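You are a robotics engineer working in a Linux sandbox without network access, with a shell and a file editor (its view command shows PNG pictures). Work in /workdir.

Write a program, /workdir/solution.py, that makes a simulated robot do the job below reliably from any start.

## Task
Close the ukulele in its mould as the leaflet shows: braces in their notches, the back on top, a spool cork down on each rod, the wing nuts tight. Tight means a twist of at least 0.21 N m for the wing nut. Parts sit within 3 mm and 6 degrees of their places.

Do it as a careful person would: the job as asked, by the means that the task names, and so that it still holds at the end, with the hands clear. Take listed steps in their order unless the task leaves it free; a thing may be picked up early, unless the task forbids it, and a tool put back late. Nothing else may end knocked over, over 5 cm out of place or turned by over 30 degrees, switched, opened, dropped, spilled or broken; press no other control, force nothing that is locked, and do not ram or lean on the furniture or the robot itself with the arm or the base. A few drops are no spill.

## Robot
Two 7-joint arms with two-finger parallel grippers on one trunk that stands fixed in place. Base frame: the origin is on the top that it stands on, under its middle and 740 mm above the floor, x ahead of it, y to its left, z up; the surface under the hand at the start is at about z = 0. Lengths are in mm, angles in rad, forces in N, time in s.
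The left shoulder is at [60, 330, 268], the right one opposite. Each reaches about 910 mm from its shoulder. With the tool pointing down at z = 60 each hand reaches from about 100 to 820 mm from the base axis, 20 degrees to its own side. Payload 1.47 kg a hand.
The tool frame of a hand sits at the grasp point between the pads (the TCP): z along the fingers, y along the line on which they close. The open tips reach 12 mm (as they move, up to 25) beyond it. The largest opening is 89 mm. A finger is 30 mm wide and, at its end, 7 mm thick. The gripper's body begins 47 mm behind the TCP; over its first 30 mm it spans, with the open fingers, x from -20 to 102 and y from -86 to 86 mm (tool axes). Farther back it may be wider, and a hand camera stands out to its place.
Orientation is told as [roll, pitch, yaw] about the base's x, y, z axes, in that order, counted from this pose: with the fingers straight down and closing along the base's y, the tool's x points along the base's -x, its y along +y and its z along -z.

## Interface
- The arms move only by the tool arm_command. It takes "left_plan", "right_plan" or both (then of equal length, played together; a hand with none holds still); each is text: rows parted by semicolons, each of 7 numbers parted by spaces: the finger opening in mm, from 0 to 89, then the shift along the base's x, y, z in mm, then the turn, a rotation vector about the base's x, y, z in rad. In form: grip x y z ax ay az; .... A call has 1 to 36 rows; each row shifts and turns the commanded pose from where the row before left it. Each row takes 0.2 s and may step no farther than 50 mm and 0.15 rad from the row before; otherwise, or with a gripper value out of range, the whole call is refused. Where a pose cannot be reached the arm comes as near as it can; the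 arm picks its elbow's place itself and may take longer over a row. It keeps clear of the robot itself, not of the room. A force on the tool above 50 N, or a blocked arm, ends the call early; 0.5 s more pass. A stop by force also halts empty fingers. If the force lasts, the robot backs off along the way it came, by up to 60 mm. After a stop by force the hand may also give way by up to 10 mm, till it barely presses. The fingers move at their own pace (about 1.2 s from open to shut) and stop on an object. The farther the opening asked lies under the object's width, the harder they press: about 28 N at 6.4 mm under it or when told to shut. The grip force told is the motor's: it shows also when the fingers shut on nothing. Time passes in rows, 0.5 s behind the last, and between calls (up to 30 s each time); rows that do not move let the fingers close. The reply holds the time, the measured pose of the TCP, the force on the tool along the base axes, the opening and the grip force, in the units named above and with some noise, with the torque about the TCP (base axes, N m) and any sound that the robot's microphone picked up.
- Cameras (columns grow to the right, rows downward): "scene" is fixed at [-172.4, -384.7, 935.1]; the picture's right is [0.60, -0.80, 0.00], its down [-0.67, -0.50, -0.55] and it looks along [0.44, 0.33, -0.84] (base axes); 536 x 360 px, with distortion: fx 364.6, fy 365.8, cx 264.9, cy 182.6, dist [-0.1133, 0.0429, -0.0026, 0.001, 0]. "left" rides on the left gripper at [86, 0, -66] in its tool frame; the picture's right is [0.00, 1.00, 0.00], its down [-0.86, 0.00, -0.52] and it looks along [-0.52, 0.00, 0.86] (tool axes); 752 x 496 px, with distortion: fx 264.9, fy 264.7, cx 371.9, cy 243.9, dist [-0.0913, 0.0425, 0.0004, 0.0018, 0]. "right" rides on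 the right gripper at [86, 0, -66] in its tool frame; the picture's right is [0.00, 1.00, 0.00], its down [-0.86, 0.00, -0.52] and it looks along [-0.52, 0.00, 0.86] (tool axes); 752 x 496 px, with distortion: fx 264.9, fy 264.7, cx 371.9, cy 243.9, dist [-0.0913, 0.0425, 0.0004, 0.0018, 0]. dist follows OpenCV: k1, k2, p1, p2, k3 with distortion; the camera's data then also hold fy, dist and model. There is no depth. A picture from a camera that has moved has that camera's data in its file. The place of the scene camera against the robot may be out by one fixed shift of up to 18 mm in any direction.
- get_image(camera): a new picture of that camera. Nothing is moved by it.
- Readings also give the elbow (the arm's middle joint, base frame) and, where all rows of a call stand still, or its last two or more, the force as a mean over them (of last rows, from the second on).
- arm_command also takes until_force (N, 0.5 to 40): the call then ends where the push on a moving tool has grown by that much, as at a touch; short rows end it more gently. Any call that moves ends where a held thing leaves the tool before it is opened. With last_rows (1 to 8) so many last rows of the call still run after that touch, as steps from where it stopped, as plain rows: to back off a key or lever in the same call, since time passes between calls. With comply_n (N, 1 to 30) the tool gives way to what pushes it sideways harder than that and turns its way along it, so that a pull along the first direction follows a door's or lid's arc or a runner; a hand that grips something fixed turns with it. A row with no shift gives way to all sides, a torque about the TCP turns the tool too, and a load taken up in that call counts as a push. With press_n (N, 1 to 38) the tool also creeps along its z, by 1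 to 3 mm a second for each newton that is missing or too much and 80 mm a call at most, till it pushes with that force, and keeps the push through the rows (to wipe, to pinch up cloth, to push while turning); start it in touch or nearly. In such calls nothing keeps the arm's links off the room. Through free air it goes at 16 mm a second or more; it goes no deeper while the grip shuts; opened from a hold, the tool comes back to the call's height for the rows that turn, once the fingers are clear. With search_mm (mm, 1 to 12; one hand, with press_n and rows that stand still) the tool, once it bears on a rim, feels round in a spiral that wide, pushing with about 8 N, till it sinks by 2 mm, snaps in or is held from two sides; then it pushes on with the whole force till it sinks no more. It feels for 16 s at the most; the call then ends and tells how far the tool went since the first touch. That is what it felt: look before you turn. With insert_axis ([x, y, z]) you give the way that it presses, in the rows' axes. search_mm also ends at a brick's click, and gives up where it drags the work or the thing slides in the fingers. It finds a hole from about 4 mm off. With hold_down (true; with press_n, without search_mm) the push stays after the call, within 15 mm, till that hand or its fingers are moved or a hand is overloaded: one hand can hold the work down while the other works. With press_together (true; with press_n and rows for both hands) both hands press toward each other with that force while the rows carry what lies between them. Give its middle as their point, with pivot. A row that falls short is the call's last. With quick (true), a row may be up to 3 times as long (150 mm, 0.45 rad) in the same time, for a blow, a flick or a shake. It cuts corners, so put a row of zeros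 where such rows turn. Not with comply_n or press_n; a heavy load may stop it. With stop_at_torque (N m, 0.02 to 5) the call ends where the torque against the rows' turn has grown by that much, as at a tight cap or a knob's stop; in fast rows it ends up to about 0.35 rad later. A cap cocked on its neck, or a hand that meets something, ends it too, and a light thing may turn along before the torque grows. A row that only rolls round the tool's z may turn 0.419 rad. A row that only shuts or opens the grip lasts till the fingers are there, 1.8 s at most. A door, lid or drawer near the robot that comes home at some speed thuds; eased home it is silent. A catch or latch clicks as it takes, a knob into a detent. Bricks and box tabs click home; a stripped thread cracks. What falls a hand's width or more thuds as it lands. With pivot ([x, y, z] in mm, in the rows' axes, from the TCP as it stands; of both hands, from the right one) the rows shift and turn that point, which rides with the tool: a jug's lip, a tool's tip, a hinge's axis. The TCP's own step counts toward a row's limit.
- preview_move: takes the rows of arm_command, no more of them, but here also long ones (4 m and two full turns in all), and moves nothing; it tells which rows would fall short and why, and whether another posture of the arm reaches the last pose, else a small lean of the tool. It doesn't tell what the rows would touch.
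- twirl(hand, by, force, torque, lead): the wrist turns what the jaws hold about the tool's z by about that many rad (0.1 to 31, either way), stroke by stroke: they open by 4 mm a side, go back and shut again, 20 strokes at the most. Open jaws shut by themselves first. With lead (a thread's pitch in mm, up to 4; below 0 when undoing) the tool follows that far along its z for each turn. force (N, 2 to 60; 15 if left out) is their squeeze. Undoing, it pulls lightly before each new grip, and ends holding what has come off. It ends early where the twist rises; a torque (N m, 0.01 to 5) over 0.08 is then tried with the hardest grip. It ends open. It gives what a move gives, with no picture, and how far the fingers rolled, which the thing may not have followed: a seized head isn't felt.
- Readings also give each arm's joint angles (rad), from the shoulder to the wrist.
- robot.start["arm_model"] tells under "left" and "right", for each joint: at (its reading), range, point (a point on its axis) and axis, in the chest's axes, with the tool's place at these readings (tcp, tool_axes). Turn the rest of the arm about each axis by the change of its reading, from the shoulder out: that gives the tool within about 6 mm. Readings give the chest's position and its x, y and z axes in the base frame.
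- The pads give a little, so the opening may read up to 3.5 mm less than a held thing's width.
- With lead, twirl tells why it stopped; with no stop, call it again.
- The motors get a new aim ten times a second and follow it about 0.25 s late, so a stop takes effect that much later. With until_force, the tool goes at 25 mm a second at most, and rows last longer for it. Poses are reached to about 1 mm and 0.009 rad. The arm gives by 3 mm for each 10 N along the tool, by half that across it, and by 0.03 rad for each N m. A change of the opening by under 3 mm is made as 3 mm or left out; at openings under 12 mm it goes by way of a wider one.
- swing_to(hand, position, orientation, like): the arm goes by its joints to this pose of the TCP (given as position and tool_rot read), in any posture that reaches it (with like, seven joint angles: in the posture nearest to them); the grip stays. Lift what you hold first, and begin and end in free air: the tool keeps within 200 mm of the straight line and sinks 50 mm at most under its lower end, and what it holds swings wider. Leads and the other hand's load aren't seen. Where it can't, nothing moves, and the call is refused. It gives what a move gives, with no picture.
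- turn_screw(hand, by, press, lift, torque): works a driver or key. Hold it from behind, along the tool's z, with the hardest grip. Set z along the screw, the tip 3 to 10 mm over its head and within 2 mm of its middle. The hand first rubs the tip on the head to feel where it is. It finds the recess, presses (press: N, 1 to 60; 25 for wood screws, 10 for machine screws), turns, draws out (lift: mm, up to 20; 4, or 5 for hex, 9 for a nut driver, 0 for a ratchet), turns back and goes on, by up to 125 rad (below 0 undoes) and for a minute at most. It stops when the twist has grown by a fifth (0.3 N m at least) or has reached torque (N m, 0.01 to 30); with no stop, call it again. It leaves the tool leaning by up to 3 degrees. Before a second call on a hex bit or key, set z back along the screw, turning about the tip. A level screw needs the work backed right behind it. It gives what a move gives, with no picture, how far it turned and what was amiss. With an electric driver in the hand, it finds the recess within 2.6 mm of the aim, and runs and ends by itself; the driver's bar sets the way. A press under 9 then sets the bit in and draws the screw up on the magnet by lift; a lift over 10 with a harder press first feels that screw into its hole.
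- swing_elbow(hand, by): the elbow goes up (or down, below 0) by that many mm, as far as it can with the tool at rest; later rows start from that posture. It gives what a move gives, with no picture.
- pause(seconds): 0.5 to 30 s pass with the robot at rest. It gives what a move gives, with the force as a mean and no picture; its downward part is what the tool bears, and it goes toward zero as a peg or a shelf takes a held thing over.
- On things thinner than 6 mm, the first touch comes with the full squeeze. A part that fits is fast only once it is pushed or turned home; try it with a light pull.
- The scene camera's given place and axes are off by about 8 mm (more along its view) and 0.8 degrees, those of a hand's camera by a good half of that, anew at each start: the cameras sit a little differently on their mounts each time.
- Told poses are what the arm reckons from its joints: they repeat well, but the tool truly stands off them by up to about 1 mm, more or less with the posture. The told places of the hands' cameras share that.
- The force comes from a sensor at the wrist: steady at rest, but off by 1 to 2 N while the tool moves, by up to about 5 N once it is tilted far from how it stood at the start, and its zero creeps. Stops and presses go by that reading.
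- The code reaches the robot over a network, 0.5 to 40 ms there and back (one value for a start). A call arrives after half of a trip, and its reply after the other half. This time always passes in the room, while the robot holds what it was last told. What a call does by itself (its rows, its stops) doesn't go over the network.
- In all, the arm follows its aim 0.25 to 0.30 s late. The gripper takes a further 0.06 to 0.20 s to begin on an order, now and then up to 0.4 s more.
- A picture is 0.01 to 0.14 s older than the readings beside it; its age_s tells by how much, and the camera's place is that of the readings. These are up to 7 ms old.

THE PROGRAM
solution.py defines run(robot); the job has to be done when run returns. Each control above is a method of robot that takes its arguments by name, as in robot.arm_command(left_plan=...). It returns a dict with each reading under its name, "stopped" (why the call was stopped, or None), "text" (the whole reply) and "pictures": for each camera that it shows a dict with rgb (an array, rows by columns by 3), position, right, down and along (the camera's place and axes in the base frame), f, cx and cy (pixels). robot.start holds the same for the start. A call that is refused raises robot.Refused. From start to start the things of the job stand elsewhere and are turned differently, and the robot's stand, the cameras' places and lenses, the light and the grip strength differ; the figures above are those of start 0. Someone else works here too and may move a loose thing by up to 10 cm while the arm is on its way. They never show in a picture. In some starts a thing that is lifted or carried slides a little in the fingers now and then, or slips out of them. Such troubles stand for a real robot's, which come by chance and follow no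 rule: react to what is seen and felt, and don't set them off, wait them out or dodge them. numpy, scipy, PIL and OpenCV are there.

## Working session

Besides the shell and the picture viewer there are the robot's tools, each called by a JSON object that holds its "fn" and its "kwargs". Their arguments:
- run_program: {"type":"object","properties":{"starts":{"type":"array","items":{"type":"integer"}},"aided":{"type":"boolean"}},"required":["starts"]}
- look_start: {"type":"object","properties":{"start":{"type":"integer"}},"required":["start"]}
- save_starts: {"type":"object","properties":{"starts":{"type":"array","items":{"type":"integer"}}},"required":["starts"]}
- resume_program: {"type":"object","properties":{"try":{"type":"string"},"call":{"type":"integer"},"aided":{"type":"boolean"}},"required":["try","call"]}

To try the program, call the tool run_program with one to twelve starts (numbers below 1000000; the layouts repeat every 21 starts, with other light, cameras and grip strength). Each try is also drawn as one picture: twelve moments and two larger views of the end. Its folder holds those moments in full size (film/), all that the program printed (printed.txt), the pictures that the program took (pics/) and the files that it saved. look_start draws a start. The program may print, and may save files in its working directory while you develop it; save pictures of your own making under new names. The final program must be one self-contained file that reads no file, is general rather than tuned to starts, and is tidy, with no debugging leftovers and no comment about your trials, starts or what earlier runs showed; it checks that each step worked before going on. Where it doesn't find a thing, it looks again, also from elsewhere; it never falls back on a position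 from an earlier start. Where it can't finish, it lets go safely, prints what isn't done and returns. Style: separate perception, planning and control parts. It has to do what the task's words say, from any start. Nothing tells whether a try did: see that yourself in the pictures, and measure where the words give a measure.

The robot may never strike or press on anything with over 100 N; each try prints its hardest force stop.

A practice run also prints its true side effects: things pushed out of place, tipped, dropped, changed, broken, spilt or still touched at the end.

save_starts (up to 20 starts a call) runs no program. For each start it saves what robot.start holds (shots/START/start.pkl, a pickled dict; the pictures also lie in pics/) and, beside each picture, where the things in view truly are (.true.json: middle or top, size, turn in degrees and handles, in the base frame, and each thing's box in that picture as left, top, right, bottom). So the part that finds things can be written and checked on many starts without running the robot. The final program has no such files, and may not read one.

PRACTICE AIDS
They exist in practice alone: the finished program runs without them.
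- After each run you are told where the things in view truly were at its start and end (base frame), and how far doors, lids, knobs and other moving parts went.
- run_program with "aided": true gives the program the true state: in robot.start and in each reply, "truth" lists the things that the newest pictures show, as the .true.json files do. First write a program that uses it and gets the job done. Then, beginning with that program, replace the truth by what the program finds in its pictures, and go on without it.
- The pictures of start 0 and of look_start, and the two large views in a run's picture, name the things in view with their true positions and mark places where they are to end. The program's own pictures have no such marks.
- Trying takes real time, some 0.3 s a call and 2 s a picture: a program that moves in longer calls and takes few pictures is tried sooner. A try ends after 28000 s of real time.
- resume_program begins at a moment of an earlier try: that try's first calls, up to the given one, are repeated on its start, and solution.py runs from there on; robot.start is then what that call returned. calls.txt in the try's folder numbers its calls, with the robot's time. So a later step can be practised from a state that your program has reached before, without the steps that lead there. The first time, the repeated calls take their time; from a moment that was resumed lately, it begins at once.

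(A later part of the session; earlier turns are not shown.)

{"fn": "run_program", "kwargs": {"starts": [64,48,56,60,42,41,38], "aided": true}}

```text
start 64: the program ran to its end; ended at 466 s after 256 calls; force stops 0; side effects: none; picture: runs/024_start64/film.png
truly, at the start (base frame, mm): middle brace middle [110.0, 109.0, 7.0], turned 23.0 degrees; short brace middle [163.0, 69.0, 7.0], turned 1.0 degrees; long brace middle [240.0, 24.0, 9.0], turned 179.0 degrees; ukulele back middle [405.0, 278.0, 13.0], turned 171.0 degrees; clamp spool middle [49.0, -186.0, 9.0], turned 135.0 degrees; clamp spool middle [206.0, -261.0, 9.0], turned -95.0 degrees; clamp spool middle [541.0, -328.0, 9.0], turned -19.0 degrees; clamp spool middle [127.0, -244.0, 9.0], turned -2.0 degrees; clamp spool middle [365.0, -160.0, 9.0], turned 11.0 degrees; wing nut middle [298.0, -254.0, 7.0], turned -57.0 degrees; wing nut middle [443.0, -133.0, 7.0], turned 117.0 degrees; wing nut middle [403.0, -229.0, 7.0], turned -162.0 degrees; wing nut middle [285.0, -138.0, 7.0], turned 132.0 degrees; wing nut middle [458.0, -208.0, 7.0], turned -123.0 degrees; rectifier valve middle [418.0, -339.0, 57.0], turned -90.0 degrees; power valve middle [333.0, -339.0, 49.0], turned -90.0 degrees
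truly, at the end (base frame, mm): middle brace middle [110.0, 109.0, 7.0], turned 23.0 degrees; short brace middle [163.0, 69.0, 7.0], turned 1.0 degrees; long brace middle [239.0, 76.0, 7.0], turned -178.0 degrees; ukulele back middle [405.0, 278.0, 13.0], turned 171.0 degrees; clamp spool middle [138.0, -40.0, 9.0], turned -68.0 degrees; clamp spool middle [206.0, -261.0, 9.0], turned -95.0 degrees; clamp spool middle [541.0, -328.0, 9.0], turned -19.0 degrees; clamp spool middle [619.0, 259.0, 9.0], turned 95.0 degrees; clamp spool middle [365.0, -160.0, 9.0], turned 11.0 degrees; wing nut middle [298.0, -254.0, 7.0], turned -57.0 degrees; wing nut middle [443.0, -133.0, 7.0], turned 117.0 degrees; wing nut middle [403.0, -229.0, 7.0], turned -162.0 degrees; wing nut middle [285.0, -138.0, 7.0], turned 132.0 degrees; wing nut middle [458.0, -208.0, 7.0], turned -123.0 degrees; power valve middle [333.0, -339.0, 49.0], turned -90.0 degrees; rectifier valve middle [418.0, -339.0, 57.0], turned -90.0 degrees
[('long brace', array([240.,  24.])), ('spool', array([ 127., -244.])), ('spool', array([  49., -185.]))]
112 spool [  49. -185.] seat c1.4 pitch -0
  held 37.4
167 spool [ 127. -244.] seat c3.7 pitch -29
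  held 36.0
187 long brace [240.  24.] slide c0.8 pitch 0
201 long brace [240.  24.] slide c0.8 pitch 0
!! the long brace does not slide on
214 long brace [240.  51.] slide c1.3 pitch 0
223 long brace [239.  51.] slide c1.1 pitch 0
!! the fingers are not at the long brace as planned
238 long brace [238.  51.] slide c1.8 pitch 0
256 long brace [240.  45.] slide c1.6 pitch 0
!! the long brace does not slide on
270 long brace [240.  83.] slide c0.6 pitch 0
297 long brace [240.  76.] slide c0.9 pitch 0
315 long brace [239.  76.] slide c0.8 pitch 0
341 long brace [239.  76.] slide c0.8 pitch 0
369 long brace [239.  76.] slide c0.8 pitch 0
395 long brace [239.  76.] slide c0.8 pitch 0
423 long brace [239.  76.] slide c0.8 pitch 0
447 long brace [239.  76.] slide c0.8 pitch 0
real s 826 cpu 75

start 48: the program ran to its end; ended at 299 s after 161 calls; force stops 0; side effects: none; picture: runs/024_start48/film.png
truly, at the start (base frame, mm): middle brace middle [260.0, -182.0, 7.0], turned 154.0 degrees; short brace middle [194.0, 328.0, 7.0], turned 11.0 degrees; long brace middle [196.0, 55.0, 11.0], turned -38.0 degrees; ukulele back middle [375.0, 310.0, 13.0], turned -179.0 degrees; clamp spool middle [408.0, -244.0, 9.0], turned -60.0 degrees; clamp spool middle [417.0, -166.0, 9.0], turned 73.0 degrees; clamp spool middle [556.0, -313.0, 9.0], turned -19.0 degrees; wing nut middle [548.0, -236.0, 7.0], turned 80.0 degrees; wing nut middle [169.0, -326.0, 7.0], turned -98.0 degrees; wing nut middle [491.0, 122.0, 7.0], turned -154.0 degrees; wing nut middle [242.0, -270.0, 7.0], turned 45.0 degrees; wing nut middle [199.0, -198.0, 7.0], turned -86.0 degrees; ukulele leaflet middle [617.0, 40.0, 133.0], turned -90.0 degrees; rectifier valve middle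 [418.0, -339.0, 57.0], turned -90.0 degrees; power valve middle [333.0, -339.0, 49.0], turned -90.0 degrees; power valve middle [248.0, -339.0, 49.0], turned -90.0 degrees
truly, at the end (base frame, mm): middle brace middle [260.0, -182.0, 7.0], turned 154.0 degrees; short brace middle [318.0, -229.0, 7.0], turned -150.0 degrees; long brace middle [196.0, 55.0, 11.0], turned -38.0 degrees; ukulele back middle [375.0, 310.0, 13.0], turned -179.0 degrees; clamp spool middle [83.0, 22.0, 9.0], turned 89.0 degrees; clamp spool middle [108.0, -70.0, 9.0], turned -147.0 degrees; clamp spool middle [408.0, -244.0, 9.0], turned -60.0 degrees; clamp spool middle [417.0, -166.0, 9.0], turned 73.0 degrees; clamp spool middle [556.0, -313.0, 9.0], turned -19.0 degrees; wing nut middle [548.0, -236.0, 7.0], turned 80.0 degrees; wing nut middle [169.0, -326.0, 7.0], turned -98.0 degrees; wing nut middle [491.0, 122.0, 7.0], turned -154.0 degrees; wing nut middle [242.0, -270.0, 7.0], turned 45.0 degrees; wing nut middle [199.0, -198.0, 7.0], turned -86.0 degrees; rectifier valve middle [418.0, -339.0, 57.0], turned -90.0 degrees; small valve middle [418.0, -393.0, 43.0], turned -90.0 degrees
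[('short brace', array([194., 328.])), ('spool', array([  83., -207.])), ('wing nut', array([ 177., -327.]))]
115 spool [  83. -207.] seat c1.9 pitch -17
!! the fingers missed the spool
162 spool [  83. -207.] seat c2.5 pitch -28
186 spool [ 156. -231.] seat c1.0 pitch -9
  held 38.2
206 short brace [194. 328.] carry c4.5 pitch 31
  held 6.8
238 wing nut [ 177. -327.] carry c9.6 pitch -17
!! the left hand fell short: None
251 wing nut [ 177. -327.] carry c11.3 pitch -17
!! the left hand fell short: None
255 wing nut [ 177. -327.] carry c13.1 pitch -17
!! the left hand fell short: None
258 wing nut [ 177. -327.] carry c14.9 pitch -17
!! the left hand fell short: None
262 wing nut [ 177. -327.] carry c16.7 pitch -17
!! the left hand fell short: None
266 wing nut [ 177. -327.] carry c18.5 pitch -17
!! the left hand fell short: None
270 wing nut [ 177. -327.] carry c20.3 pitch -17
!! the left hand fell short: None
274 wing nut [ 177. -327.] carry c22.1 pitch -17
!! the left hand fell short: None
278 wing nut [ 177. -327.] carry c23.9 pitch -17
!! the left hand fell short: None
282 wing nut [ 177. -327.] carry c25.7 pitch -17
!! the left hand fell short: None
286 wing nut [ 177. -327.] carry c27.5 pitch -17
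!! the left hand fell short: None
289 wing nut [ 177. -327.] carry c29.3 pitch -17
!! the left hand fell short: None
real s 547 cpu 72

start 56: the program ran to its end; ended at 275 s after 156 calls; force stops 0; side effects: none; picture: runs/024_start56/film.png
truly, at the start (base frame, mm): middle brace middle [85.0, 635.0, 7.0], turned 133.0 degrees; short brace middle [231.0, 684.0, 4.0], turned -153.0 degrees; long brace middle [170.0, 538.0, 10.0], turned 75.0 degrees; ukulele back middle [378.0, 758.0, 13.0], turned 180.0 degrees; clamp spool middle [103.0, 443.0, 9.0], turned -121.0 degrees; clamp spool middle [450.0, 208.0, 9.0], turned -112.0 degrees; clamp spool middle [316.0, 241.0, 9.0], turned -156.0 degrees; clamp spool middle [590.0, 199.0, 9.0], turned -158.0 degrees; wing nut middle [288.0, 318.0, 7.0], turned 45.0 degrees; wing nut middle [245.0, 224.0, 7.0], turned -30.0 degrees; wing nut middle [409.0, 286.0, 7.0], turned 21.0 degrees; wing nut middle [484.0, 490.0, 7.0], turned -101.0 degrees; wing nut middle [138.0, 384.0, 7.0], turned 125.0 degrees; rectifier valve middle [418.0, 111.0, 57.0], turned -90.0 degrees; power valve middle [333.0, 111.0, 49.0], turned -90.0 degrees; small valve middle [418.0, 57.0, 43.0], turned -90.0 degrees
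truly, at the end (base frame, mm): middle brace middle [85.0, 635.0, 7.0], turned 133.0 degrees; short brace middle [231.0, 684.0, 4.0], turned -153.0 degrees; long brace middle [170.0, 538.0, 10.0], turned 75.0 degrees; ukulele back middle [378.0, 758.0, 13.0], turned 180.0 degrees; clamp spool middle [68.0, 760.0, 9.0], turned 22.0 degrees; clamp spool middle [178.0, 780.0, 9.0], turned 168.0 degrees; clamp spool middle [450.0, 208.0, 9.0], turned -112.0 degrees; clamp spool middle [316.0, 241.0, 9.0], turned -156.0 degrees; clamp spool middle [590.0, 199.0, 9.0], turned -158.0 degrees; wing nut middle [288.0, 318.0, 7.0], turned 45.0 degrees; wing nut middle [245.0, 224.0, 7.0], turned -30.0 degrees; wing nut middle [409.0, 286.0, 7.0], turned 21.0 degrees; wing nut middle [484.0, 490.0, 7.0], turned -101.0 degrees; wing nut middle [138.0, 384.0, 7.0], turned 125.0 degrees; power valve middle [248.0, 111.0, 49.0], turned -90.0 degrees; power valve middle [333.0, 111.0, 49.0], turned -90.0 degrees
[('spool', array([ 64., 221.])), ('spool', array([104., 443.])), ('wing nut', array([132., 379.]))]
117 spool [104. 443.] seat c3.1 pitch -29
  held 37.7
168 spool [ 64. 221.] seat c3.3 pitch -29
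  held 37.1
192 wing nut [132. 379.] stand c14.7 pitch 40
!! the left hand fell short: None
198 wing nut [132. 379.] stand c16.4 pitch 40
!! the left hand fell short: None
202 wing nut [132. 379.] stand c18.2 pitch 40
!! the left hand fell short: None
207 wing nut [132. 379.] carry c10.4 pitch 46
!! the left hand fell short: None
213 wing nut [132. 379.] stand c20.3 pitch 40
!! the left hand fell short: None
217 wing nut [132. 379.] carry c12.5 pitch 46
!! the left hand fell short: None
223 wing nut [132. 379.] stand c22.4 pitch 40
!! the left hand fell short: None
229 wing nut [132. 379.] carry c14.6 pitch 46
!! the left hand fell short: None
235 wing nut [132. 379.] stand c24.5 pitch 40
!! the left hand fell short: None
241 wing nut [132. 379.] carry c16.7 pitch 46
!! the left hand fell short: None
247 wing nut [132. 379.] stand c26.6 pitch 40
!! the left hand fell short: None
253 wing nut [132. 379.] carry c18.8 pitch 46
!! the left hand fell short: None
259 wing nut [132. 379.] stand c28.7 pitch 40
!! the left hand fell short: None
264 wing nut [132. 379.] carry c20.9 pitch 46
!! the left hand fell short: None
real s 486 cpu 71

start 60: the program ran to its end; ended at 210 s after 98 calls; force stops 0; side effects: none; picture: runs/024_start60/film.png
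truly, at the start (base frame, mm): short brace middle [173.0, -84.0, 10.0], turned -89.0 degrees; long brace middle [237.0, 60.0, 7.0], turned -4.0 degrees; ukulele back middle [369.0, 335.0, 13.0], turned 172.0 degrees; clamp spool middle [213.0, -217.0, 9.0], turned -48.0 degrees; clamp spool middle [352.0, -188.0, 9.0], turned 48.0 degrees; clamp spool middle [109.0, -193.0, 9.0], turned -40.0 degrees; clamp spool middle [517.0, -241.0, 9.0], turned -71.0 degrees; wing nut middle [480.0, -83.0, 7.0], turned 102.0 degrees; wing nut middle [106.0, 83.0, 7.0], turned 26.0 degrees; wing nut middle [565.0, -310.0, 7.0], turned -126.0 degrees; wing nut middle [267.0, -151.0, 7.0], turned -76.0 degrees; wing nut middle [485.0, -157.0, 7.0], turned -140.0 degrees; ukulele leaflet middle [617.0, 40.0, 133.0], turned -90.0 degrees; rectifier valve middle [418.0, -339.0, 57.0], turned -90.0 degrees; power valve middle [333.0, -339.0, 49.0], turned -90.0 degrees; power valve middle [248.0, -339.0, 49.0], turned -90.0 degrees
truly, at the end (base frame, mm): middle brace middle [132.0, 164.0, 7.0], turned 31.0 degrees; short brace middle [173.0, -84.0, 10.0], turned -89.0 degrees; long brace middle [242.0, 254.0, 7.0], turned -2.0 degrees; ukulele back middle [369.0, 335.0, 13.0], turned 172.0 degrees; clamp spool middle [213.0, -217.0, 9.0], turned -48.0 degrees; clamp spool middle [78.0, -90.0, 9.0], turned -27.0 degrees; clamp spool middle [352.0, -188.0, 9.0], turned 48.0 degrees; clamp spool middle [128.0, -30.0, 9.0], turned 137.0 degrees; clamp spool middle [517.0, -241.0, 9.0], turned -71.0 degrees; wing nut middle [480.0, -83.0, 7.0], turned 102.0 degrees; wing nut middle [106.0, 83.0, 7.0], turned 26.0 degrees; wing nut middle [565.0, -310.0, 7.0], turned -126.0 degrees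; wing nut middle [267.0, -151.0, 7.0], turned -76.0 degrees; wing nut middle [485.0, -157.0, 7.0], turned -140.0 degrees; rectifier valve middle [418.0, -339.0, 57.0], turned -90.0 degrees; small valve middle [418.0, -393.0, 43.0], turned -90.0 degrees
[('long brace', array([236.,  61.])), ('spool', array([ 108., -193.]))]
116 spool [ 108. -193.] seat c0.8 pitch 0
  held 36.3
172 long brace [236.  61.] slide c0.8 pitch 0
188 long brace [236.  60.] slide c0.8 pitch 0
real s 329 cpu 40

start 42: the program ran to its end; ended at 204 s after 95 calls; force stops 0; side effects: none; picture: runs/024_start42/film.png
truly, at the start (base frame, mm): middle brace middle [67.0, -102.0, 7.0], turned 156.0 degrees; short brace middle [80.0, 180.0, 7.0], turned -18.0 degrees; long brace middle [105.0, 88.0, 9.0], turned 94.0 degrees; ukulele back middle [325.0, 328.0, 13.0], turned 176.0 degrees; clamp spool middle [330.0, -85.0, 9.0], turned -157.0 degrees; clamp spool middle [-17.0, -84.0, 9.0], turned -76.0 degrees; clamp spool middle [551.0, -240.0, 9.0], turned 87.0 degrees; clamp spool middle [248.0, -218.0, 9.0], turned -149.0 degrees; clamp spool middle [393.0, -136.0, 9.0], turned -100.0 degrees; wing nut middle [256.0, -139.0, 7.0], turned 50.0 degrees; wing nut middle [199.0, -119.0, 7.0], turned -173.0 degrees; wing nut middle [54.0, -220.0, 7.0], turned 164.0 degrees; wing nut middle [590.0, -121.0, 7.0], turned -38.0 degrees; wing nut middle [373.0, -206.0, 7.0], turned 66.0 degrees; rectifier valve middle [368.0, -289.0, 57.0], turned -90.0 degrees; power valve middle [283.0, -289.0, 49.0], turned -90.0 degrees
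truly, at the end (base frame, mm): middle brace middle [67.0, -102.0, 7.0], turned 156.0 degrees; short brace middle [80.0, 180.0, 7.0], turned -18.0 degrees; long brace middle [105.0, 88.0, 9.0], turned 94.0 degrees; ukulele back middle [325.0, 328.0, 13.0], turned 176.0 degrees; clamp spool middle [330.0, -85.0, 9.0], turned -157.0 degrees; clamp spool middle [-17.0, -84.0, 9.0], turned -76.0 degrees; clamp spool middle [248.0, -218.0, 9.0], turned -149.0 degrees; clamp spool middle [393.0, -136.0, 9.0], turned -100.0 degrees; wing nut middle [256.0, -139.0, 7.0], turned 50.0 degrees; wing nut middle [199.0, -119.0, 7.0], turned -173.0 degrees; wing nut middle [327.0, -168.0, 9.0], turned 59.0 degrees; ukulele leaflet middle [566.0, 127.0, 133.0], turned -89.0 degrees
[('wing nut', array([  51., -228.]))]
111 wing nut [  51. -228.] stand c3.8 pitch -29
158 wing nut [ -22. -215.] stand c2.0 pitch -0
  held 22.0
real s 348 cpu 44

start 41: the program ran to its end; ended at 220 s after 109 calls; force stops 0; side effects: none; picture: runs/024_start41/film.png
truly, at the start (base frame, mm): middle brace middle [213.0, -94.0, 10.0], turned 39.0 degrees; short brace middle [129.0, 245.0, 7.0], turned 26.0 degrees; long brace middle [105.0, 30.0, 7.0], turned 32.0 degrees; ukulele back middle [362.0, 292.0, 13.0], turned -172.0 degrees; clamp spool middle [234.0, -220.0, 9.0], turned 177.0 degrees; clamp spool middle [593.0, -270.0, 9.0], turned 12.0 degrees; clamp spool middle [459.0, -161.0, 9.0], turned 41.0 degrees; clamp spool middle [541.0, -351.0, 9.0], turned -30.0 degrees; clamp spool middle [528.0, -224.0, 9.0], turned 171.0 degrees; wing nut middle [120.0, -112.0, 7.0], turned 98.0 degrees; wing nut middle [368.0, -248.0, 7.0], turned -70.0 degrees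; wing nut middle [38.0, -99.0, 7.0], turned -32.0 degrees; wing nut middle [140.0, -230.0, 7.0], turned 105.0 degrees; wing nut middle [484.0, 1.0, 7.0], turned 79.0 degrees; rectifier valve middle [418.0, -339.0, 57.0], turned -90.0 degrees; power valve middle [333.0, -339.0, 49.0], turned -90.0 degrees
truly, at the end (base frame, mm): middle brace middle [213.0, -94.0, 10.0], turned 39.0 degrees; short brace middle [361.0, 61.0, 45.0], turned 92.0 degrees; long brace middle [105.0, 30.0, 7.0], turned 32.0 degrees; ukulele back middle [362.0, 292.0, 13.0], turned -172.0 degrees; clamp spool middle [234.0, -220.0, 9.0], turned 177.0 degrees; clamp spool middle [593.0, -270.0, 9.0], turned 12.0 degrees; clamp spool middle [459.0, -161.0, 9.0], turned 41.0 degrees; clamp spool middle [541.0, -351.0, 9.0], turned -30.0 degrees; clamp spool middle [528.0, -224.0, 9.0], turned 171.0 degrees; wing nut middle [120.0, -112.0, 7.0], turned 98.0 degrees; wing nut middle [368.0, -248.0, 7.0], turned -70.0 degrees; wing nut middle [38.0, -99.0, 7.0], turned -32.0 degrees; wing nut middle [379.0, -181.0, 9.0], turned 86.0 degrees
[('short brace', array([128., 245.])), ('wing nut', array([ 132., -232.]))]
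110 short brace [128. 245.] seat c2.1 pitch -17
  held 6.8
181 wing nut [ 132. -232.] stand c1.8 pitch -14
  held 32.8
real s 385 cpu 40

start 38: the program ran to its end; ended at 164 s after 79 calls; force stops 0; side effects: none; picture: runs/024_start38/film.png
truly, at the start (base frame, mm): middle brace middle [159.0, 585.0, 7.0], turned -5.0 degrees; short brace middle [142.0, 759.0, 7.0], turned -170.0 degrees; long brace middle [32.0, 432.0, 7.0], turned -68.0 degrees; ukulele back middle [370.0, 783.0, 13.0], turned 174.0 degrees; clamp spool middle [99.0, 531.0, 9.0], turned -55.0 degrees; clamp spool middle [320.0, 280.0, 9.0], turned -29.0 degrees; clamp spool middle [667.0, 270.0, 9.0], turned -19.0 degrees; clamp spool middle [480.0, 252.0, 9.0], turned 69.0 degrees; clamp spool middle [575.0, 224.0, 9.0], turned -149.0 degrees; wing nut middle [118.0, 170.0, 7.0], turned 128.0 degrees; wing nut middle [266.0, 348.0, 7.0], turned 48.0 degrees; wing nut middle [215.0, 238.0, 7.0], turned -135.0 degrees; wing nut middle [504.0, 152.0, 7.0], turned 66.0 degrees; wing nut middle [412.0, 313.0, 7.0], turned -107.0 degrees; small valve middle [333.0, 107.0, 43.0], turned -90.0 degrees; power valve middle [333.0, 161.0, 49.0], turned -90.0 degrees
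truly, at the end (base frame, mm): middle brace middle [159.0, 585.0, 7.0], turned -5.0 degrees; short brace middle [142.0, 759.0, 7.0], turned -170.0 degrees; long brace middle [66.0, 660.0, 7.0], turned -90.0 degrees; ukulele back middle [370.0, 783.0, 13.0], turned 174.0 degrees; clamp spool middle [99.0, 531.0, 9.0], turned -55.0 degrees; clamp spool middle [320.0, 280.0, 9.0], turned -29.0 degrees; clamp spool middle [667.0, 270.0, 9.0], turned -19.0 degrees; clamp spool middle [480.0, 252.0, 9.0], turned 69.0 degrees; clamp spool middle [575.0, 224.0, 9.0], turned -149.0 degrees; wing nut middle [118.0, 170.0, 7.0], turned 128.0 degrees; wing nut middle [266.0, 348.0, 7.0], turned 48.0 degrees; wing nut middle [215.0, 238.0, 7.0], turned -135.0 degrees; wing nut middle [504.0, 152.0, 7.0], turned 66.0 degrees; wing nut middle [412.0, 313.0, 7.0], turned -107.0 degrees; brace rest middle [198.0, 548.0, 4.0], turned -90.0 degrees; fretboard oil bottle middle [94.0, 995.0, 44.0], turned -105.0 degrees
[('long brace', array([ 33., 432.]))]
109 long brace [ 33. 432.] carry c6.3 pitch 46
  held 6.8
real s 253 cpu 38
```

```bash
cd /workdir && export OMP_NUM_THREADS=1 OPENBLAS_NUM_THREADS=1; cat dev/lg.py | head -40; python3 dev/lg.py 024_start41 108 185 | cut -c1-190
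```

```text
"""lg.py RUN [t0 t1]: calls between two times; without times the moves"""
import sys,pickle,numpy as np,glob
np.set_printoptions(precision=1,suppress=True,linewidth=200)
L=pickle.load(open(glob.glob(f'/workdir/runs/{sys.argv[1]}*')[-1]+'/log.pkl','rb')); t=0; n=0; k=0
rng=[float(v) for v in sys.argv[2:4]]
for name,kw,r,_ in L:
    t=r.get('time',t); n+=name not in('note','start')
    on=rng and rng[0]<=t<=rng[1]
    if name=='note':
        if kw['tag']=='snap': k+=1
        if kw['tag']=='move' and (on or not rng): print('%.0f snap%d %s'%(t,k-1,kw['what']))
        if kw['tag']=='print' and (on or not rng): print('%.0f   !! %s'%(t,kw['text']))
        if on and kw['tag'] not in('snap','move','print'): print('   look',kw['tag'],n+1)
    elif on and name!='get_image' and name!='start':
        if 'refused' in r: print(n,name,'REFUSED',r['refused'][:60]); continue
        h=kw.get('hand') or ('left' if 'left_plan' in kw else 'right'); s=''
        if name=='arm_command':
            R=np.array([x.split() for x in kw[h+'_plan'].split(';')],float); s='%d g%.0f d%s a%.2f '%(len(R),R[0,0],R[:,1:4].sum(0),R[:,6].sum())+' '.join('%s=%s'%(a[:5],b) for a,b in kw.items() if 'plan' not in a)
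        print('%.1f %s %s %s -> %s y%.2f o%.1f F%s Tz%.2f %s'%(t,h[0],name[:3],s,np.array(r[h+'_position']),r[h+'_tool_rot'][2],r[h+'_opening'],np.array(r[h+'_contact_force']),r[h+'_ft_torque'][2],(r['stopped'] or '').split(':')[-1][:60]))
110.8 r swi  -> [264.7  40.6 207.2] y-3.14 o88.8 F[0.1 0.2 0.2] Tz0.01 
   look view 60
111 snap0 short brace0 [128 245] r c2.9 seat
137.8 r arm 1 g24 d[0. 0. 0.] a0.00  -> [264.7  40.8 207.9] y-3.14 o24.1 F[0.  0.2 0.2] Tz0.01 
141.2 l swi  -> [-30.6 507.6 481.4] y-1.25 o88.8 F[ 0.2 -0.5  0.3] Tz-0.04 
143.1 l swi  -> [-269.4  520.1  398.5] y-0.53 o88.8 F[ 0.  -0.3  0.3] Tz0.00 
144.7 r swi  -> [133.4 233.9 120. ] y2.02 o24.1 F[0.  0.  0.4] Tz0.00 
   look come_down 65
145.7 r arm 2 g24 d[ -0.2   0.4 -47.9] a0.00  -> [133.9 233.9  72.1] y2.02 o24.1 F[-0.1  0.5  0.2] Tz0.01 
   look come_down 67
148.3 r arm 9 g24 d[  1.8   0.7 -40.3] a-0.00 until=4 -> [135.2 235.   31.6] y2.02 o24.1 F[0.2 0.3 0.1] Tz0.02 
149.6 r arm 1 g0 d[0. 0. 0.] a0.00  -> [135.2 235.   31.5] y2.02 o6.8 F[0.  0.3 0.1] Tz0.01 
151.0 r arm 4 g0 d[ 0.  0. 90.] a0.00  -> [135.2 234.6 121.5] y2.02 o6.8 F[0.2 0.3 0.2] Tz0.03 
   look pick 71
153.8 r swi  -> [370.7  60.6 178.3] y-3.14 o6.8 F[0.  0.4 0.1] Tz0.02 
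154.7 r arm 2 g0 d[ -0.2   0.4 -51.7] a0.00  -> [371.   61.1 127.2] y-3.14 o6.8 F[0.2 0.4 0.4] Tz0.02 
   look come_over_seat 74
158.9 r arm 18 g0 d[  0.   0. -42.] a0.00 until=3.5 -> [370.3  61.3  85.3] y-3.14 o6.8 F[-0.1  0.5  0.2] Tz0.02 
159.7 r arm 1 g0 d[ 0.  0. 21.] a0.00  -> [370.3  60.7 105.3] y3.14 o6.8 F[0.1 0.1 0. ] Tz-0.01 
162.2 r arm 10 g0 d[ -0.9  -0.  -21. ] a0.00 until=3.5 -> [369.8  61.2  85.4] y3.14 o6.8 F[0.  0.2 0.2] Tz0.01 
162.9 r arm 1 g0 d[ 0.  0. 21.] a0.00  -> [369.6  60.8 106.6] y3.14 o6.8 F[ 0.4  0.3 -0.1] Tz0.01 
165.5 r arm 10 g0 d[  1.8   0.  -21. ] a0.00 until=3.5 -> [371.3  61.4  85.1] y3.14 o6.8 F[0.  0.3 0. ] Tz0.01 
166.2 r arm 1 g0 d[ 0.  0. 21.] a0.00  -> [371.5  61.1 106. ] y3.14 o6.8 F[ 0.   0.3 -0.1] Tz0.00 
168.9 r arm 11 g0 d[ -2.7  -0.  -21. ] a0.00 until=3.5 -> [368.4  61.5  85.5] y-3.14 o6.8 F[0.2 0.2 0.1] Tz0.00 
169.7 r arm 1 g0 d[ 0.  0. 21.] a0.00  -> [368.7  60.7 106.1] y3.14 o6.8 F[0.3 0.3 0. ] Tz-0.01 
172.4 r arm 11 g0 d[  3.6   0.  -21. ] a0.00 until=3.5 -> [372.4  61.2  85.7] y-3.14 o6.8 F[0.3 1.2 0.5] Tz0.03 
173.3 r arm 1 g0 d[ 0.  0. 21.] a0.00  -> [372.3  61.2 107.2] y3.14 o6.8 F[0.  0.2 0.2] Tz0.00 
175.9 r arm 10 g0 d[ -1.8  -0.8 -21. ] a0.00 until=3.5 -> [369.9  60.2  85.6] y-3.14 o6.8 F[-0.2  0.5  0.5] Tz0.01 
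176.6 r arm 1 g0 d[ 0.  0. 21.] a0.00  -> [370.5  60.  106.7] y3.14 o6.8 F[0.3 0.4 0.2] Tz0.01 
179.2 r arm 10 g0 d[ -0.    1.6 -21. ] a0.00 until=3.5 -> [370.1  62.1  86.5] y-3.14 o6.8 F[0.1 0.2 0.2] Tz0.00 
180.3 r arm 1 g24 d[0. 0. 0.] a0.00  -> [370.1  62.1  86.4] y-3.14 o24.1 F[0.1 0.4 0.2] Tz0.01 
181.8 r arm 4 g24 d[ 0.  0. 90.] a0.00  -> [369.9  61.4 175.9] y3.14 o24.1 F[ 0.1  0.2 -0.1] Tz0.00 
   look insert 90
182 snap1 wing nut1 [ 132 -232] l c7.1 stand
184.2 l arm 1 g47 d[0. 0. 0.] a0.00  -> [-269.3  520.2  398.2] y-0.53 o47.2 F[ 0.2 -0.4  0.3] Tz0.00 
```

```bash
cd /workdir && export OMP_NUM_THREADS=1 OPENBLAS_NUM_THREADS=1; cat dev/see.py; python3 dev/see.py 024_start41 144 182
```

```text
"""see.py RUN t0 t1 [tag] [scale]: sheet of the pictures between two times, with the part's outline"""
import sys; sys.path.insert(0,'dev')
from cl import *
run=glob.glob(f'runs/{sys.argv[1]}*')[-1][5:]; t0,t1=map(float,sys.argv[2:4]); tag=sys.argv[4].split(',') if len(sys.argv)>4 and sys.argv[4]!='-' else None; sc=int(sys.argv[5]) if len(sys.argv)>5 else 1; ims=[]
for r in [r for r in recs(run,tag) if t0<=r.t<=t1][:12]:
    p=r.pic(); it=[(r.part.kind.shape,r.part.pose)] if r.part and not r.held else [(r.held.kind.shape,r.pose@r.held.pose)] if r.held else []
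    im=overlay(S,p,it,sc)[:440*sc]
    if sc>1 and it:
        u,v=(p.project(S.place(it[0][1])[None])[0]*sc).astype(int); im=cv2.copyMakeBorder(im,220,220,260,260,0)[max(v,0):max(v,0)+440,max(u,0):max(u,0)+520]
    im=im.copy(); cv2.putText(im,'%.0f %s %s'%(r.t,r.cam,r.tag),(5,20),0,.6,(0,255,255),2); ims.append(im)
sheet(ims,min(len(ims),2 if sc==1 else 3),'v/see.png')
```

View /workdir/v/see.png

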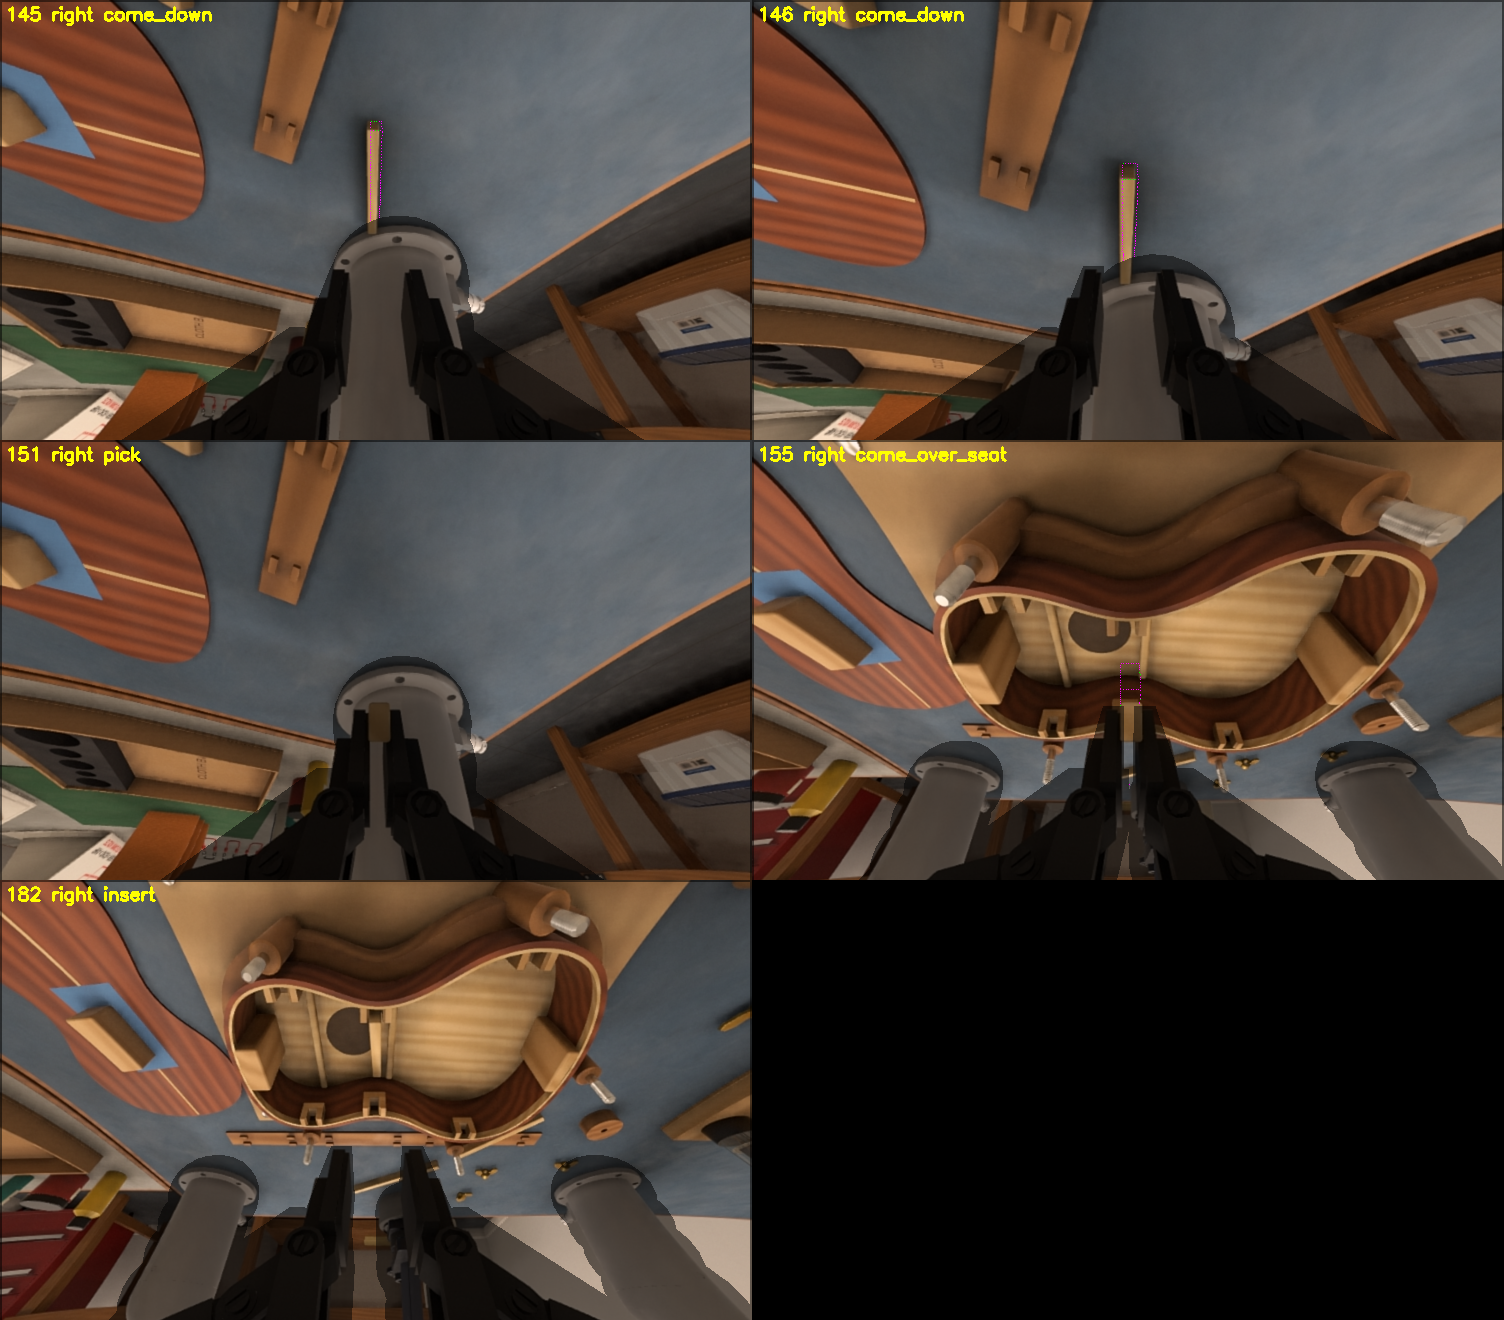

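```bash
cd /workdir && export OMP_NUM_THREADS=1 OPENBLAS_NUM_THREADS=1
python3 dev/lg.py 024_start64 200 300 | grep -E "until=8|until=4|!!" | cut -c1-200; python3 dev/lg.py 024_start48 238 255 | cut -c1-200|tail -9;  python3 dev/lg.py 024_start56 192 213 | grep arm| cut -c1-200; python3 dev/see.py 024_start64 205 320 come_down
```

```text
207.6 r arm 9 g0 d[  0.3   0.8 -41. ] a0.00 until=4 -> [226.1 -61.5  35.7] y-0.01 o0.0 F[0.1 0.  0.1] Tz0.00 
209.8 r arm 19 g0 d[  3.1 200.    0. ] a0.00 until=8 -> [225.9 -34.9  38. ] y-0.01 o0.0 F[-1.2  0.5  3.2] Tz0.02  the force on the tool changed by as much as was asked; the 
231.9 r arm 9 g0 d[ -0.2  -0.9 -42.2] a0.00 until=4 -> [227.3 -35.7  37.7] y0.01 o0.0 F[-0.1 -0.3  1. ] Tz-0.01  the force on the tool changed by as much as was asked; the 
262.8 l arm 9 g0 d[ -0.6   0.4 -41.3] a-0.00 until=4 -> [228.3 -41.5  34.6] y0.01 o0.0 F[-0.3  0.2 -0.2] Tz0.02 
265.4 l arm 19 g0 d[ -3.4 200.    0. ] a0.00 until=8 -> [227.9  -3.9  37.6] y0.01 o0.0 F[-1.   0.2  3.8] Tz0.02  the force on the tool changed by as much as was asked; the 
248.6 l swi  -> [ 186.2 -132.7  359.2] y2.17 o44.6 F[-0.3  0.1  0.7] Tz-0.01 
250.6 l swi  -> [ 170.2 -323.4  118.2] y-2.73 o44.6 F[ 0.1 -0.1 -0.1] Tz-0.01 
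   look come_down 124
251.4 l arm 2 g45 d[  0.    0.  -47.8] a0.00  -> [ 169.3 -323.9  110.7] y-2.73 o44.6 F[-0.2  0.1 -0.1] Tz0.01 
251 snap5 wing nut1 [ 177 -327] l c24.9 carry
254.2 l swi  -> [ 169.1 -323.6  119.3] y-2.73 o44.6 F[-0.1  0.2  0. ] Tz0.00 
   look come_down 127
255.0 l arm 2 g45 d[  0.    0.  -47.8] a0.00  -> [ 169.3 -324.   110.8] y-2.73 o44.6 F[-0.3  0.   0.2] Tz0.00 
255 snap6 wing nut1 [ 177 -327] l c26.7 carry
192.1 l arm 4 g55 d[ 0.  0. 90.] a0.00  -> [179.8 778.7 122.5] y2.62 o55.1 F[ 0.  -0.5 -0.1] Tz-0.04 
195.2 l arm 1 g47 d[0. 0. 0.] a0.00  -> [179.7 778.9 122.1] y2.62 o47.3 F[-0.2 -0.2 -0.4] Tz-0.03 
198.4 l arm 2 g47 d[  0.   -0.  -48.1] a0.00  -> [145.7 388.9 100. ] y0.59 o47.3 F[-0.7 -0.5  0.3] Tz0.01 
202.2 l arm 2 g47 d[  0.   -0.  -48.1] a0.00  -> [146.  388.8 100. ] y0.59 o47.3 F[-0.3 -0.3 -0.1] Tz0.00 
205.9 l arm 2 g47 d[  0.   -0.  -48.1] a0.00  -> [146.  389.1  99.7] y0.59 o47.3 F[-0.7 -0.6  0.2] Tz0.00 
207.1 l arm 2 g47 d[ 0.  0. 15.] a0.00 until=15 -> [146.8 388.9 114.8] y0.59 o47.3 F[-0.5  0.1 -0.5] Tz0.04 
210.0 l arm 1 g46 d[0. 0. 0.] a0.00  -> [146.6 388.8 114.6] y0.59 o47.3 F[-0.5 -0.5 -0.4] Tz-0.01 
211.9 l arm 2 g46 d[  0.   -0.  -48.1] a0.00  -> [148.  394.2  94.5] y0.94 o47.3 F[-0.2 -0.3 -0.1] Tz0.02 
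```

```bash
cd /workdir && export OMP_NUM_THREADS=1 OPENBLAS_NUM_THREADS=1; python3 dev/lg.py 024_start64 296 345 | grep -E "until=8|until=4|!!" | cut -c1-200;  python3 dev/lg.py 024_start60 180 210 | grep -E "until=8|until=4|!!" | cut -c1-200; python3 dev/see.py 024_start64 300 345 come_down
```

```text
194.5 r arm 9 g0 d[  0.2   0.3 -42.3] a0.00 until=4 -> [223.3 -25.6  33.4] y-0.06 o0.0 F[-0.2  0.1  0.1] Tz0.00 
203.1 r arm 19 g0 d[  0.1 200.    0. ] a0.00 until=8 -> [223.3 174.7  34. ] y-0.06 o0.0 F[-0.4 -0.1  0. ] Tz0.00 
```

View /workdir/v/see.png

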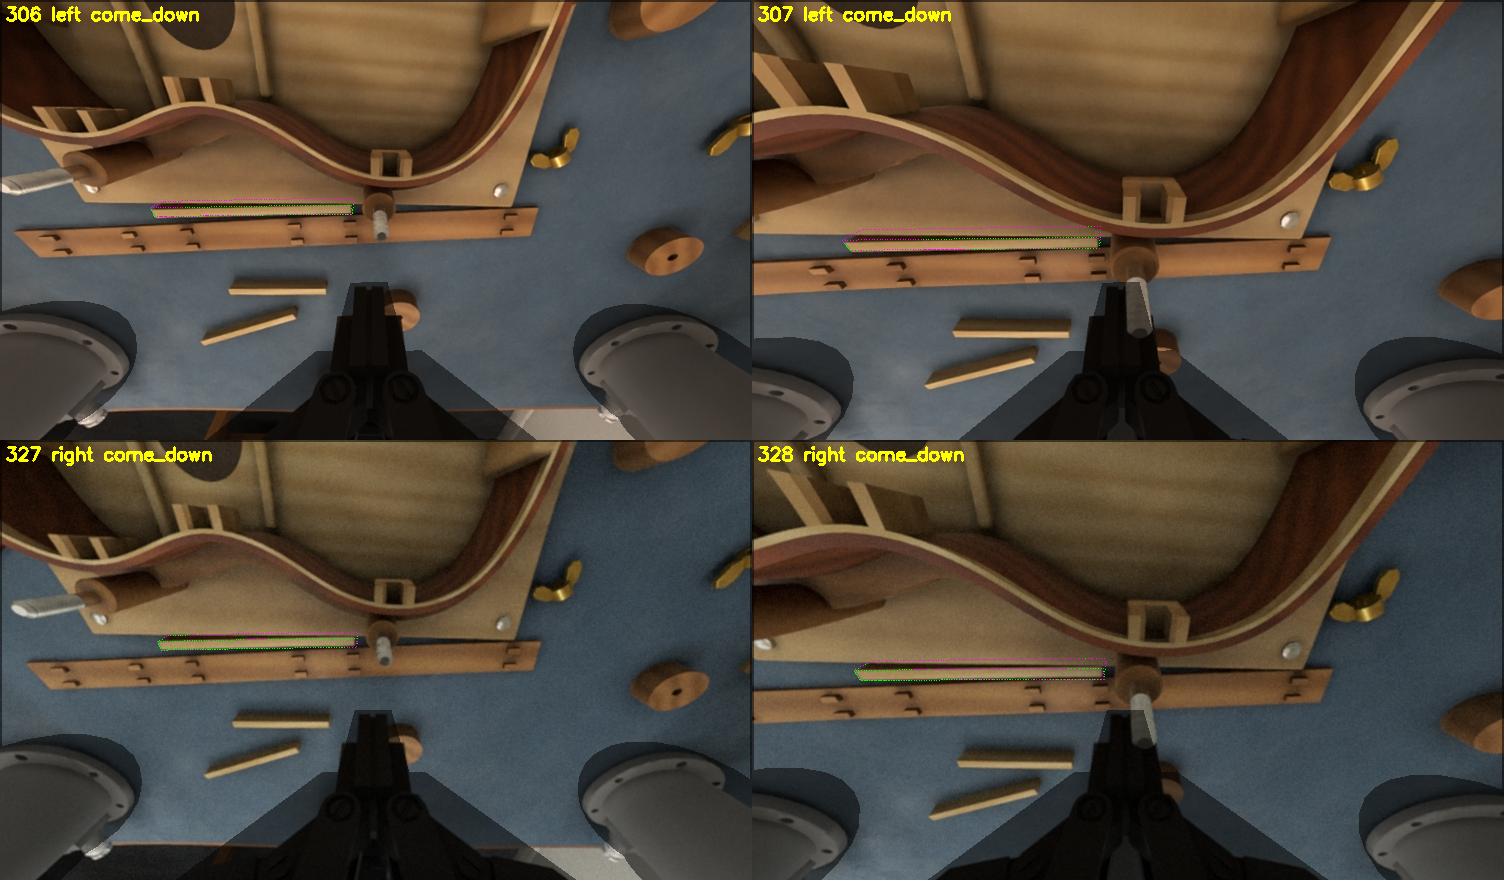

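```bash
cd /workdir && python3 dev/lg.py 024_start64 296 345 | grep -v look | cut -c1-150
```

```text
297.2 l swi  -> [345.9  33.5 223.7] y-0.05 o42.0 F[-0.3  0.4 -0.1] Tz0.02 
297 snap9 long brace0 [240  76] l c12.1 slide
300.8 l arm 1 g0 d[0. 0. 0.] a0.00  -> [345.9  33.5 223.7] y-0.05 o0.0 F[-0.2  0.4 -0.2] Tz0.02 
303.6 l swi  -> [233.3 -20.9 144.8] y1.45 o0.0 F[ 0.   0.3 -0.2] Tz0.02 
306.4 l swi  -> [229.7 -10.4 123.5] y-3.12 o0.0 F[-0.1  0.3 -0.3] Tz0.01 
307.4 l arm 2 g0 d[  0.    0.  -47.8] a0.00  -> [229.4 -10.6  76.3] y-3.12 o0.0 F[-0.1  0.  -0.2] Tz0.01 
309.0 l arm 1 g42 d[0. 0. 0.] a0.00  -> [229.2 -10.3  75.9] y-3.12 o42.0 F[-0.2  0.2  0. ] Tz0.01 
311.9 l arm 6 g42 d[-0.2  0.4 59.9] a0.00 until=15 -> [228.9  -9.6 135.7] y-3.12 o42.0 F[-0.3  0.2 -0.3] Tz0.01 
313.6 l swi  -> [174.2  75.  234.9] y-2.78 o42.0 F[-0.3  0.1 -0.2] Tz0.00 
315.6 l swi  -> [196.3 -39.6 220.2] y-1.94 o42.0 F[-0.2  0.2  0. ] Tz-0.06 
316 snap10 long brace0 [239  76] r c11.9 slide
319.2 r arm 1 g0 d[0. 0. 0.] a0.00  -> [ 439.9 -330.1  398.2] y3.14 o0.0 F[ 0.1 -0.2  0. ] Tz0.01 
323.1 l swi  -> [440.3 330.  398.3] y3.14 o42.0 F[-0.2  0.1 -0.3] Tz0.00 
325.9 r swi  -> [228.6  -0.4 262. ] y-3.00 o0.0 F[ 0.  -0.1  0. ] Tz-0.01 
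327.1 r swi  -> [228.2 -10.3 123.6] y-3.12 o0.0 F[ 0.  -0.2  0.2] Tz0.00 
328.1 r arm 2 g0 d[  0.5  -0.1 -46.7] a-0.00  -> [228.4 -10.9  77.3] y-3.12 o0.0 F[ 0.2 -0.1  0.1] Tz0.00 
330.0 r arm 1 g42 d[0. 0. 0.] a0.00  -> [228.2 -11.2  77. ] y-3.12 o42.3 F[ 0.  -0.1  0. ] Tz0.00 
332.3 r arm 5 g42 d[-0.4 -0.3 44.9] a0.00 until=15 -> [228.4 -11.6 121.9] y-3.12 o42.3 F[-0.2 -0.4 -0.1] Tz-0.01 
334.1 r swi  -> [289.9 -87.6 257.8] y-3.07 o42.3 F[-0.2  0.  -0.1] Tz0.01 
336.4 r swi  -> [ 440.3 -329.2  397.8] y-3.14 o42.3 F[0.  0.  0.1] Tz0.00 
339.1 l swi  -> [172.1  77.9 235.6] y-2.81 o42.0 F[-0.3  0.  -0.3] Tz0.00 
341.2 l swi  -> [192.5 -38.7 219.9] y-1.96 o42.0 F[-0.3  0.4 -0.3] Tz-0.07 
341 snap11 long brace0 [239  76] r c12.0 slide
```

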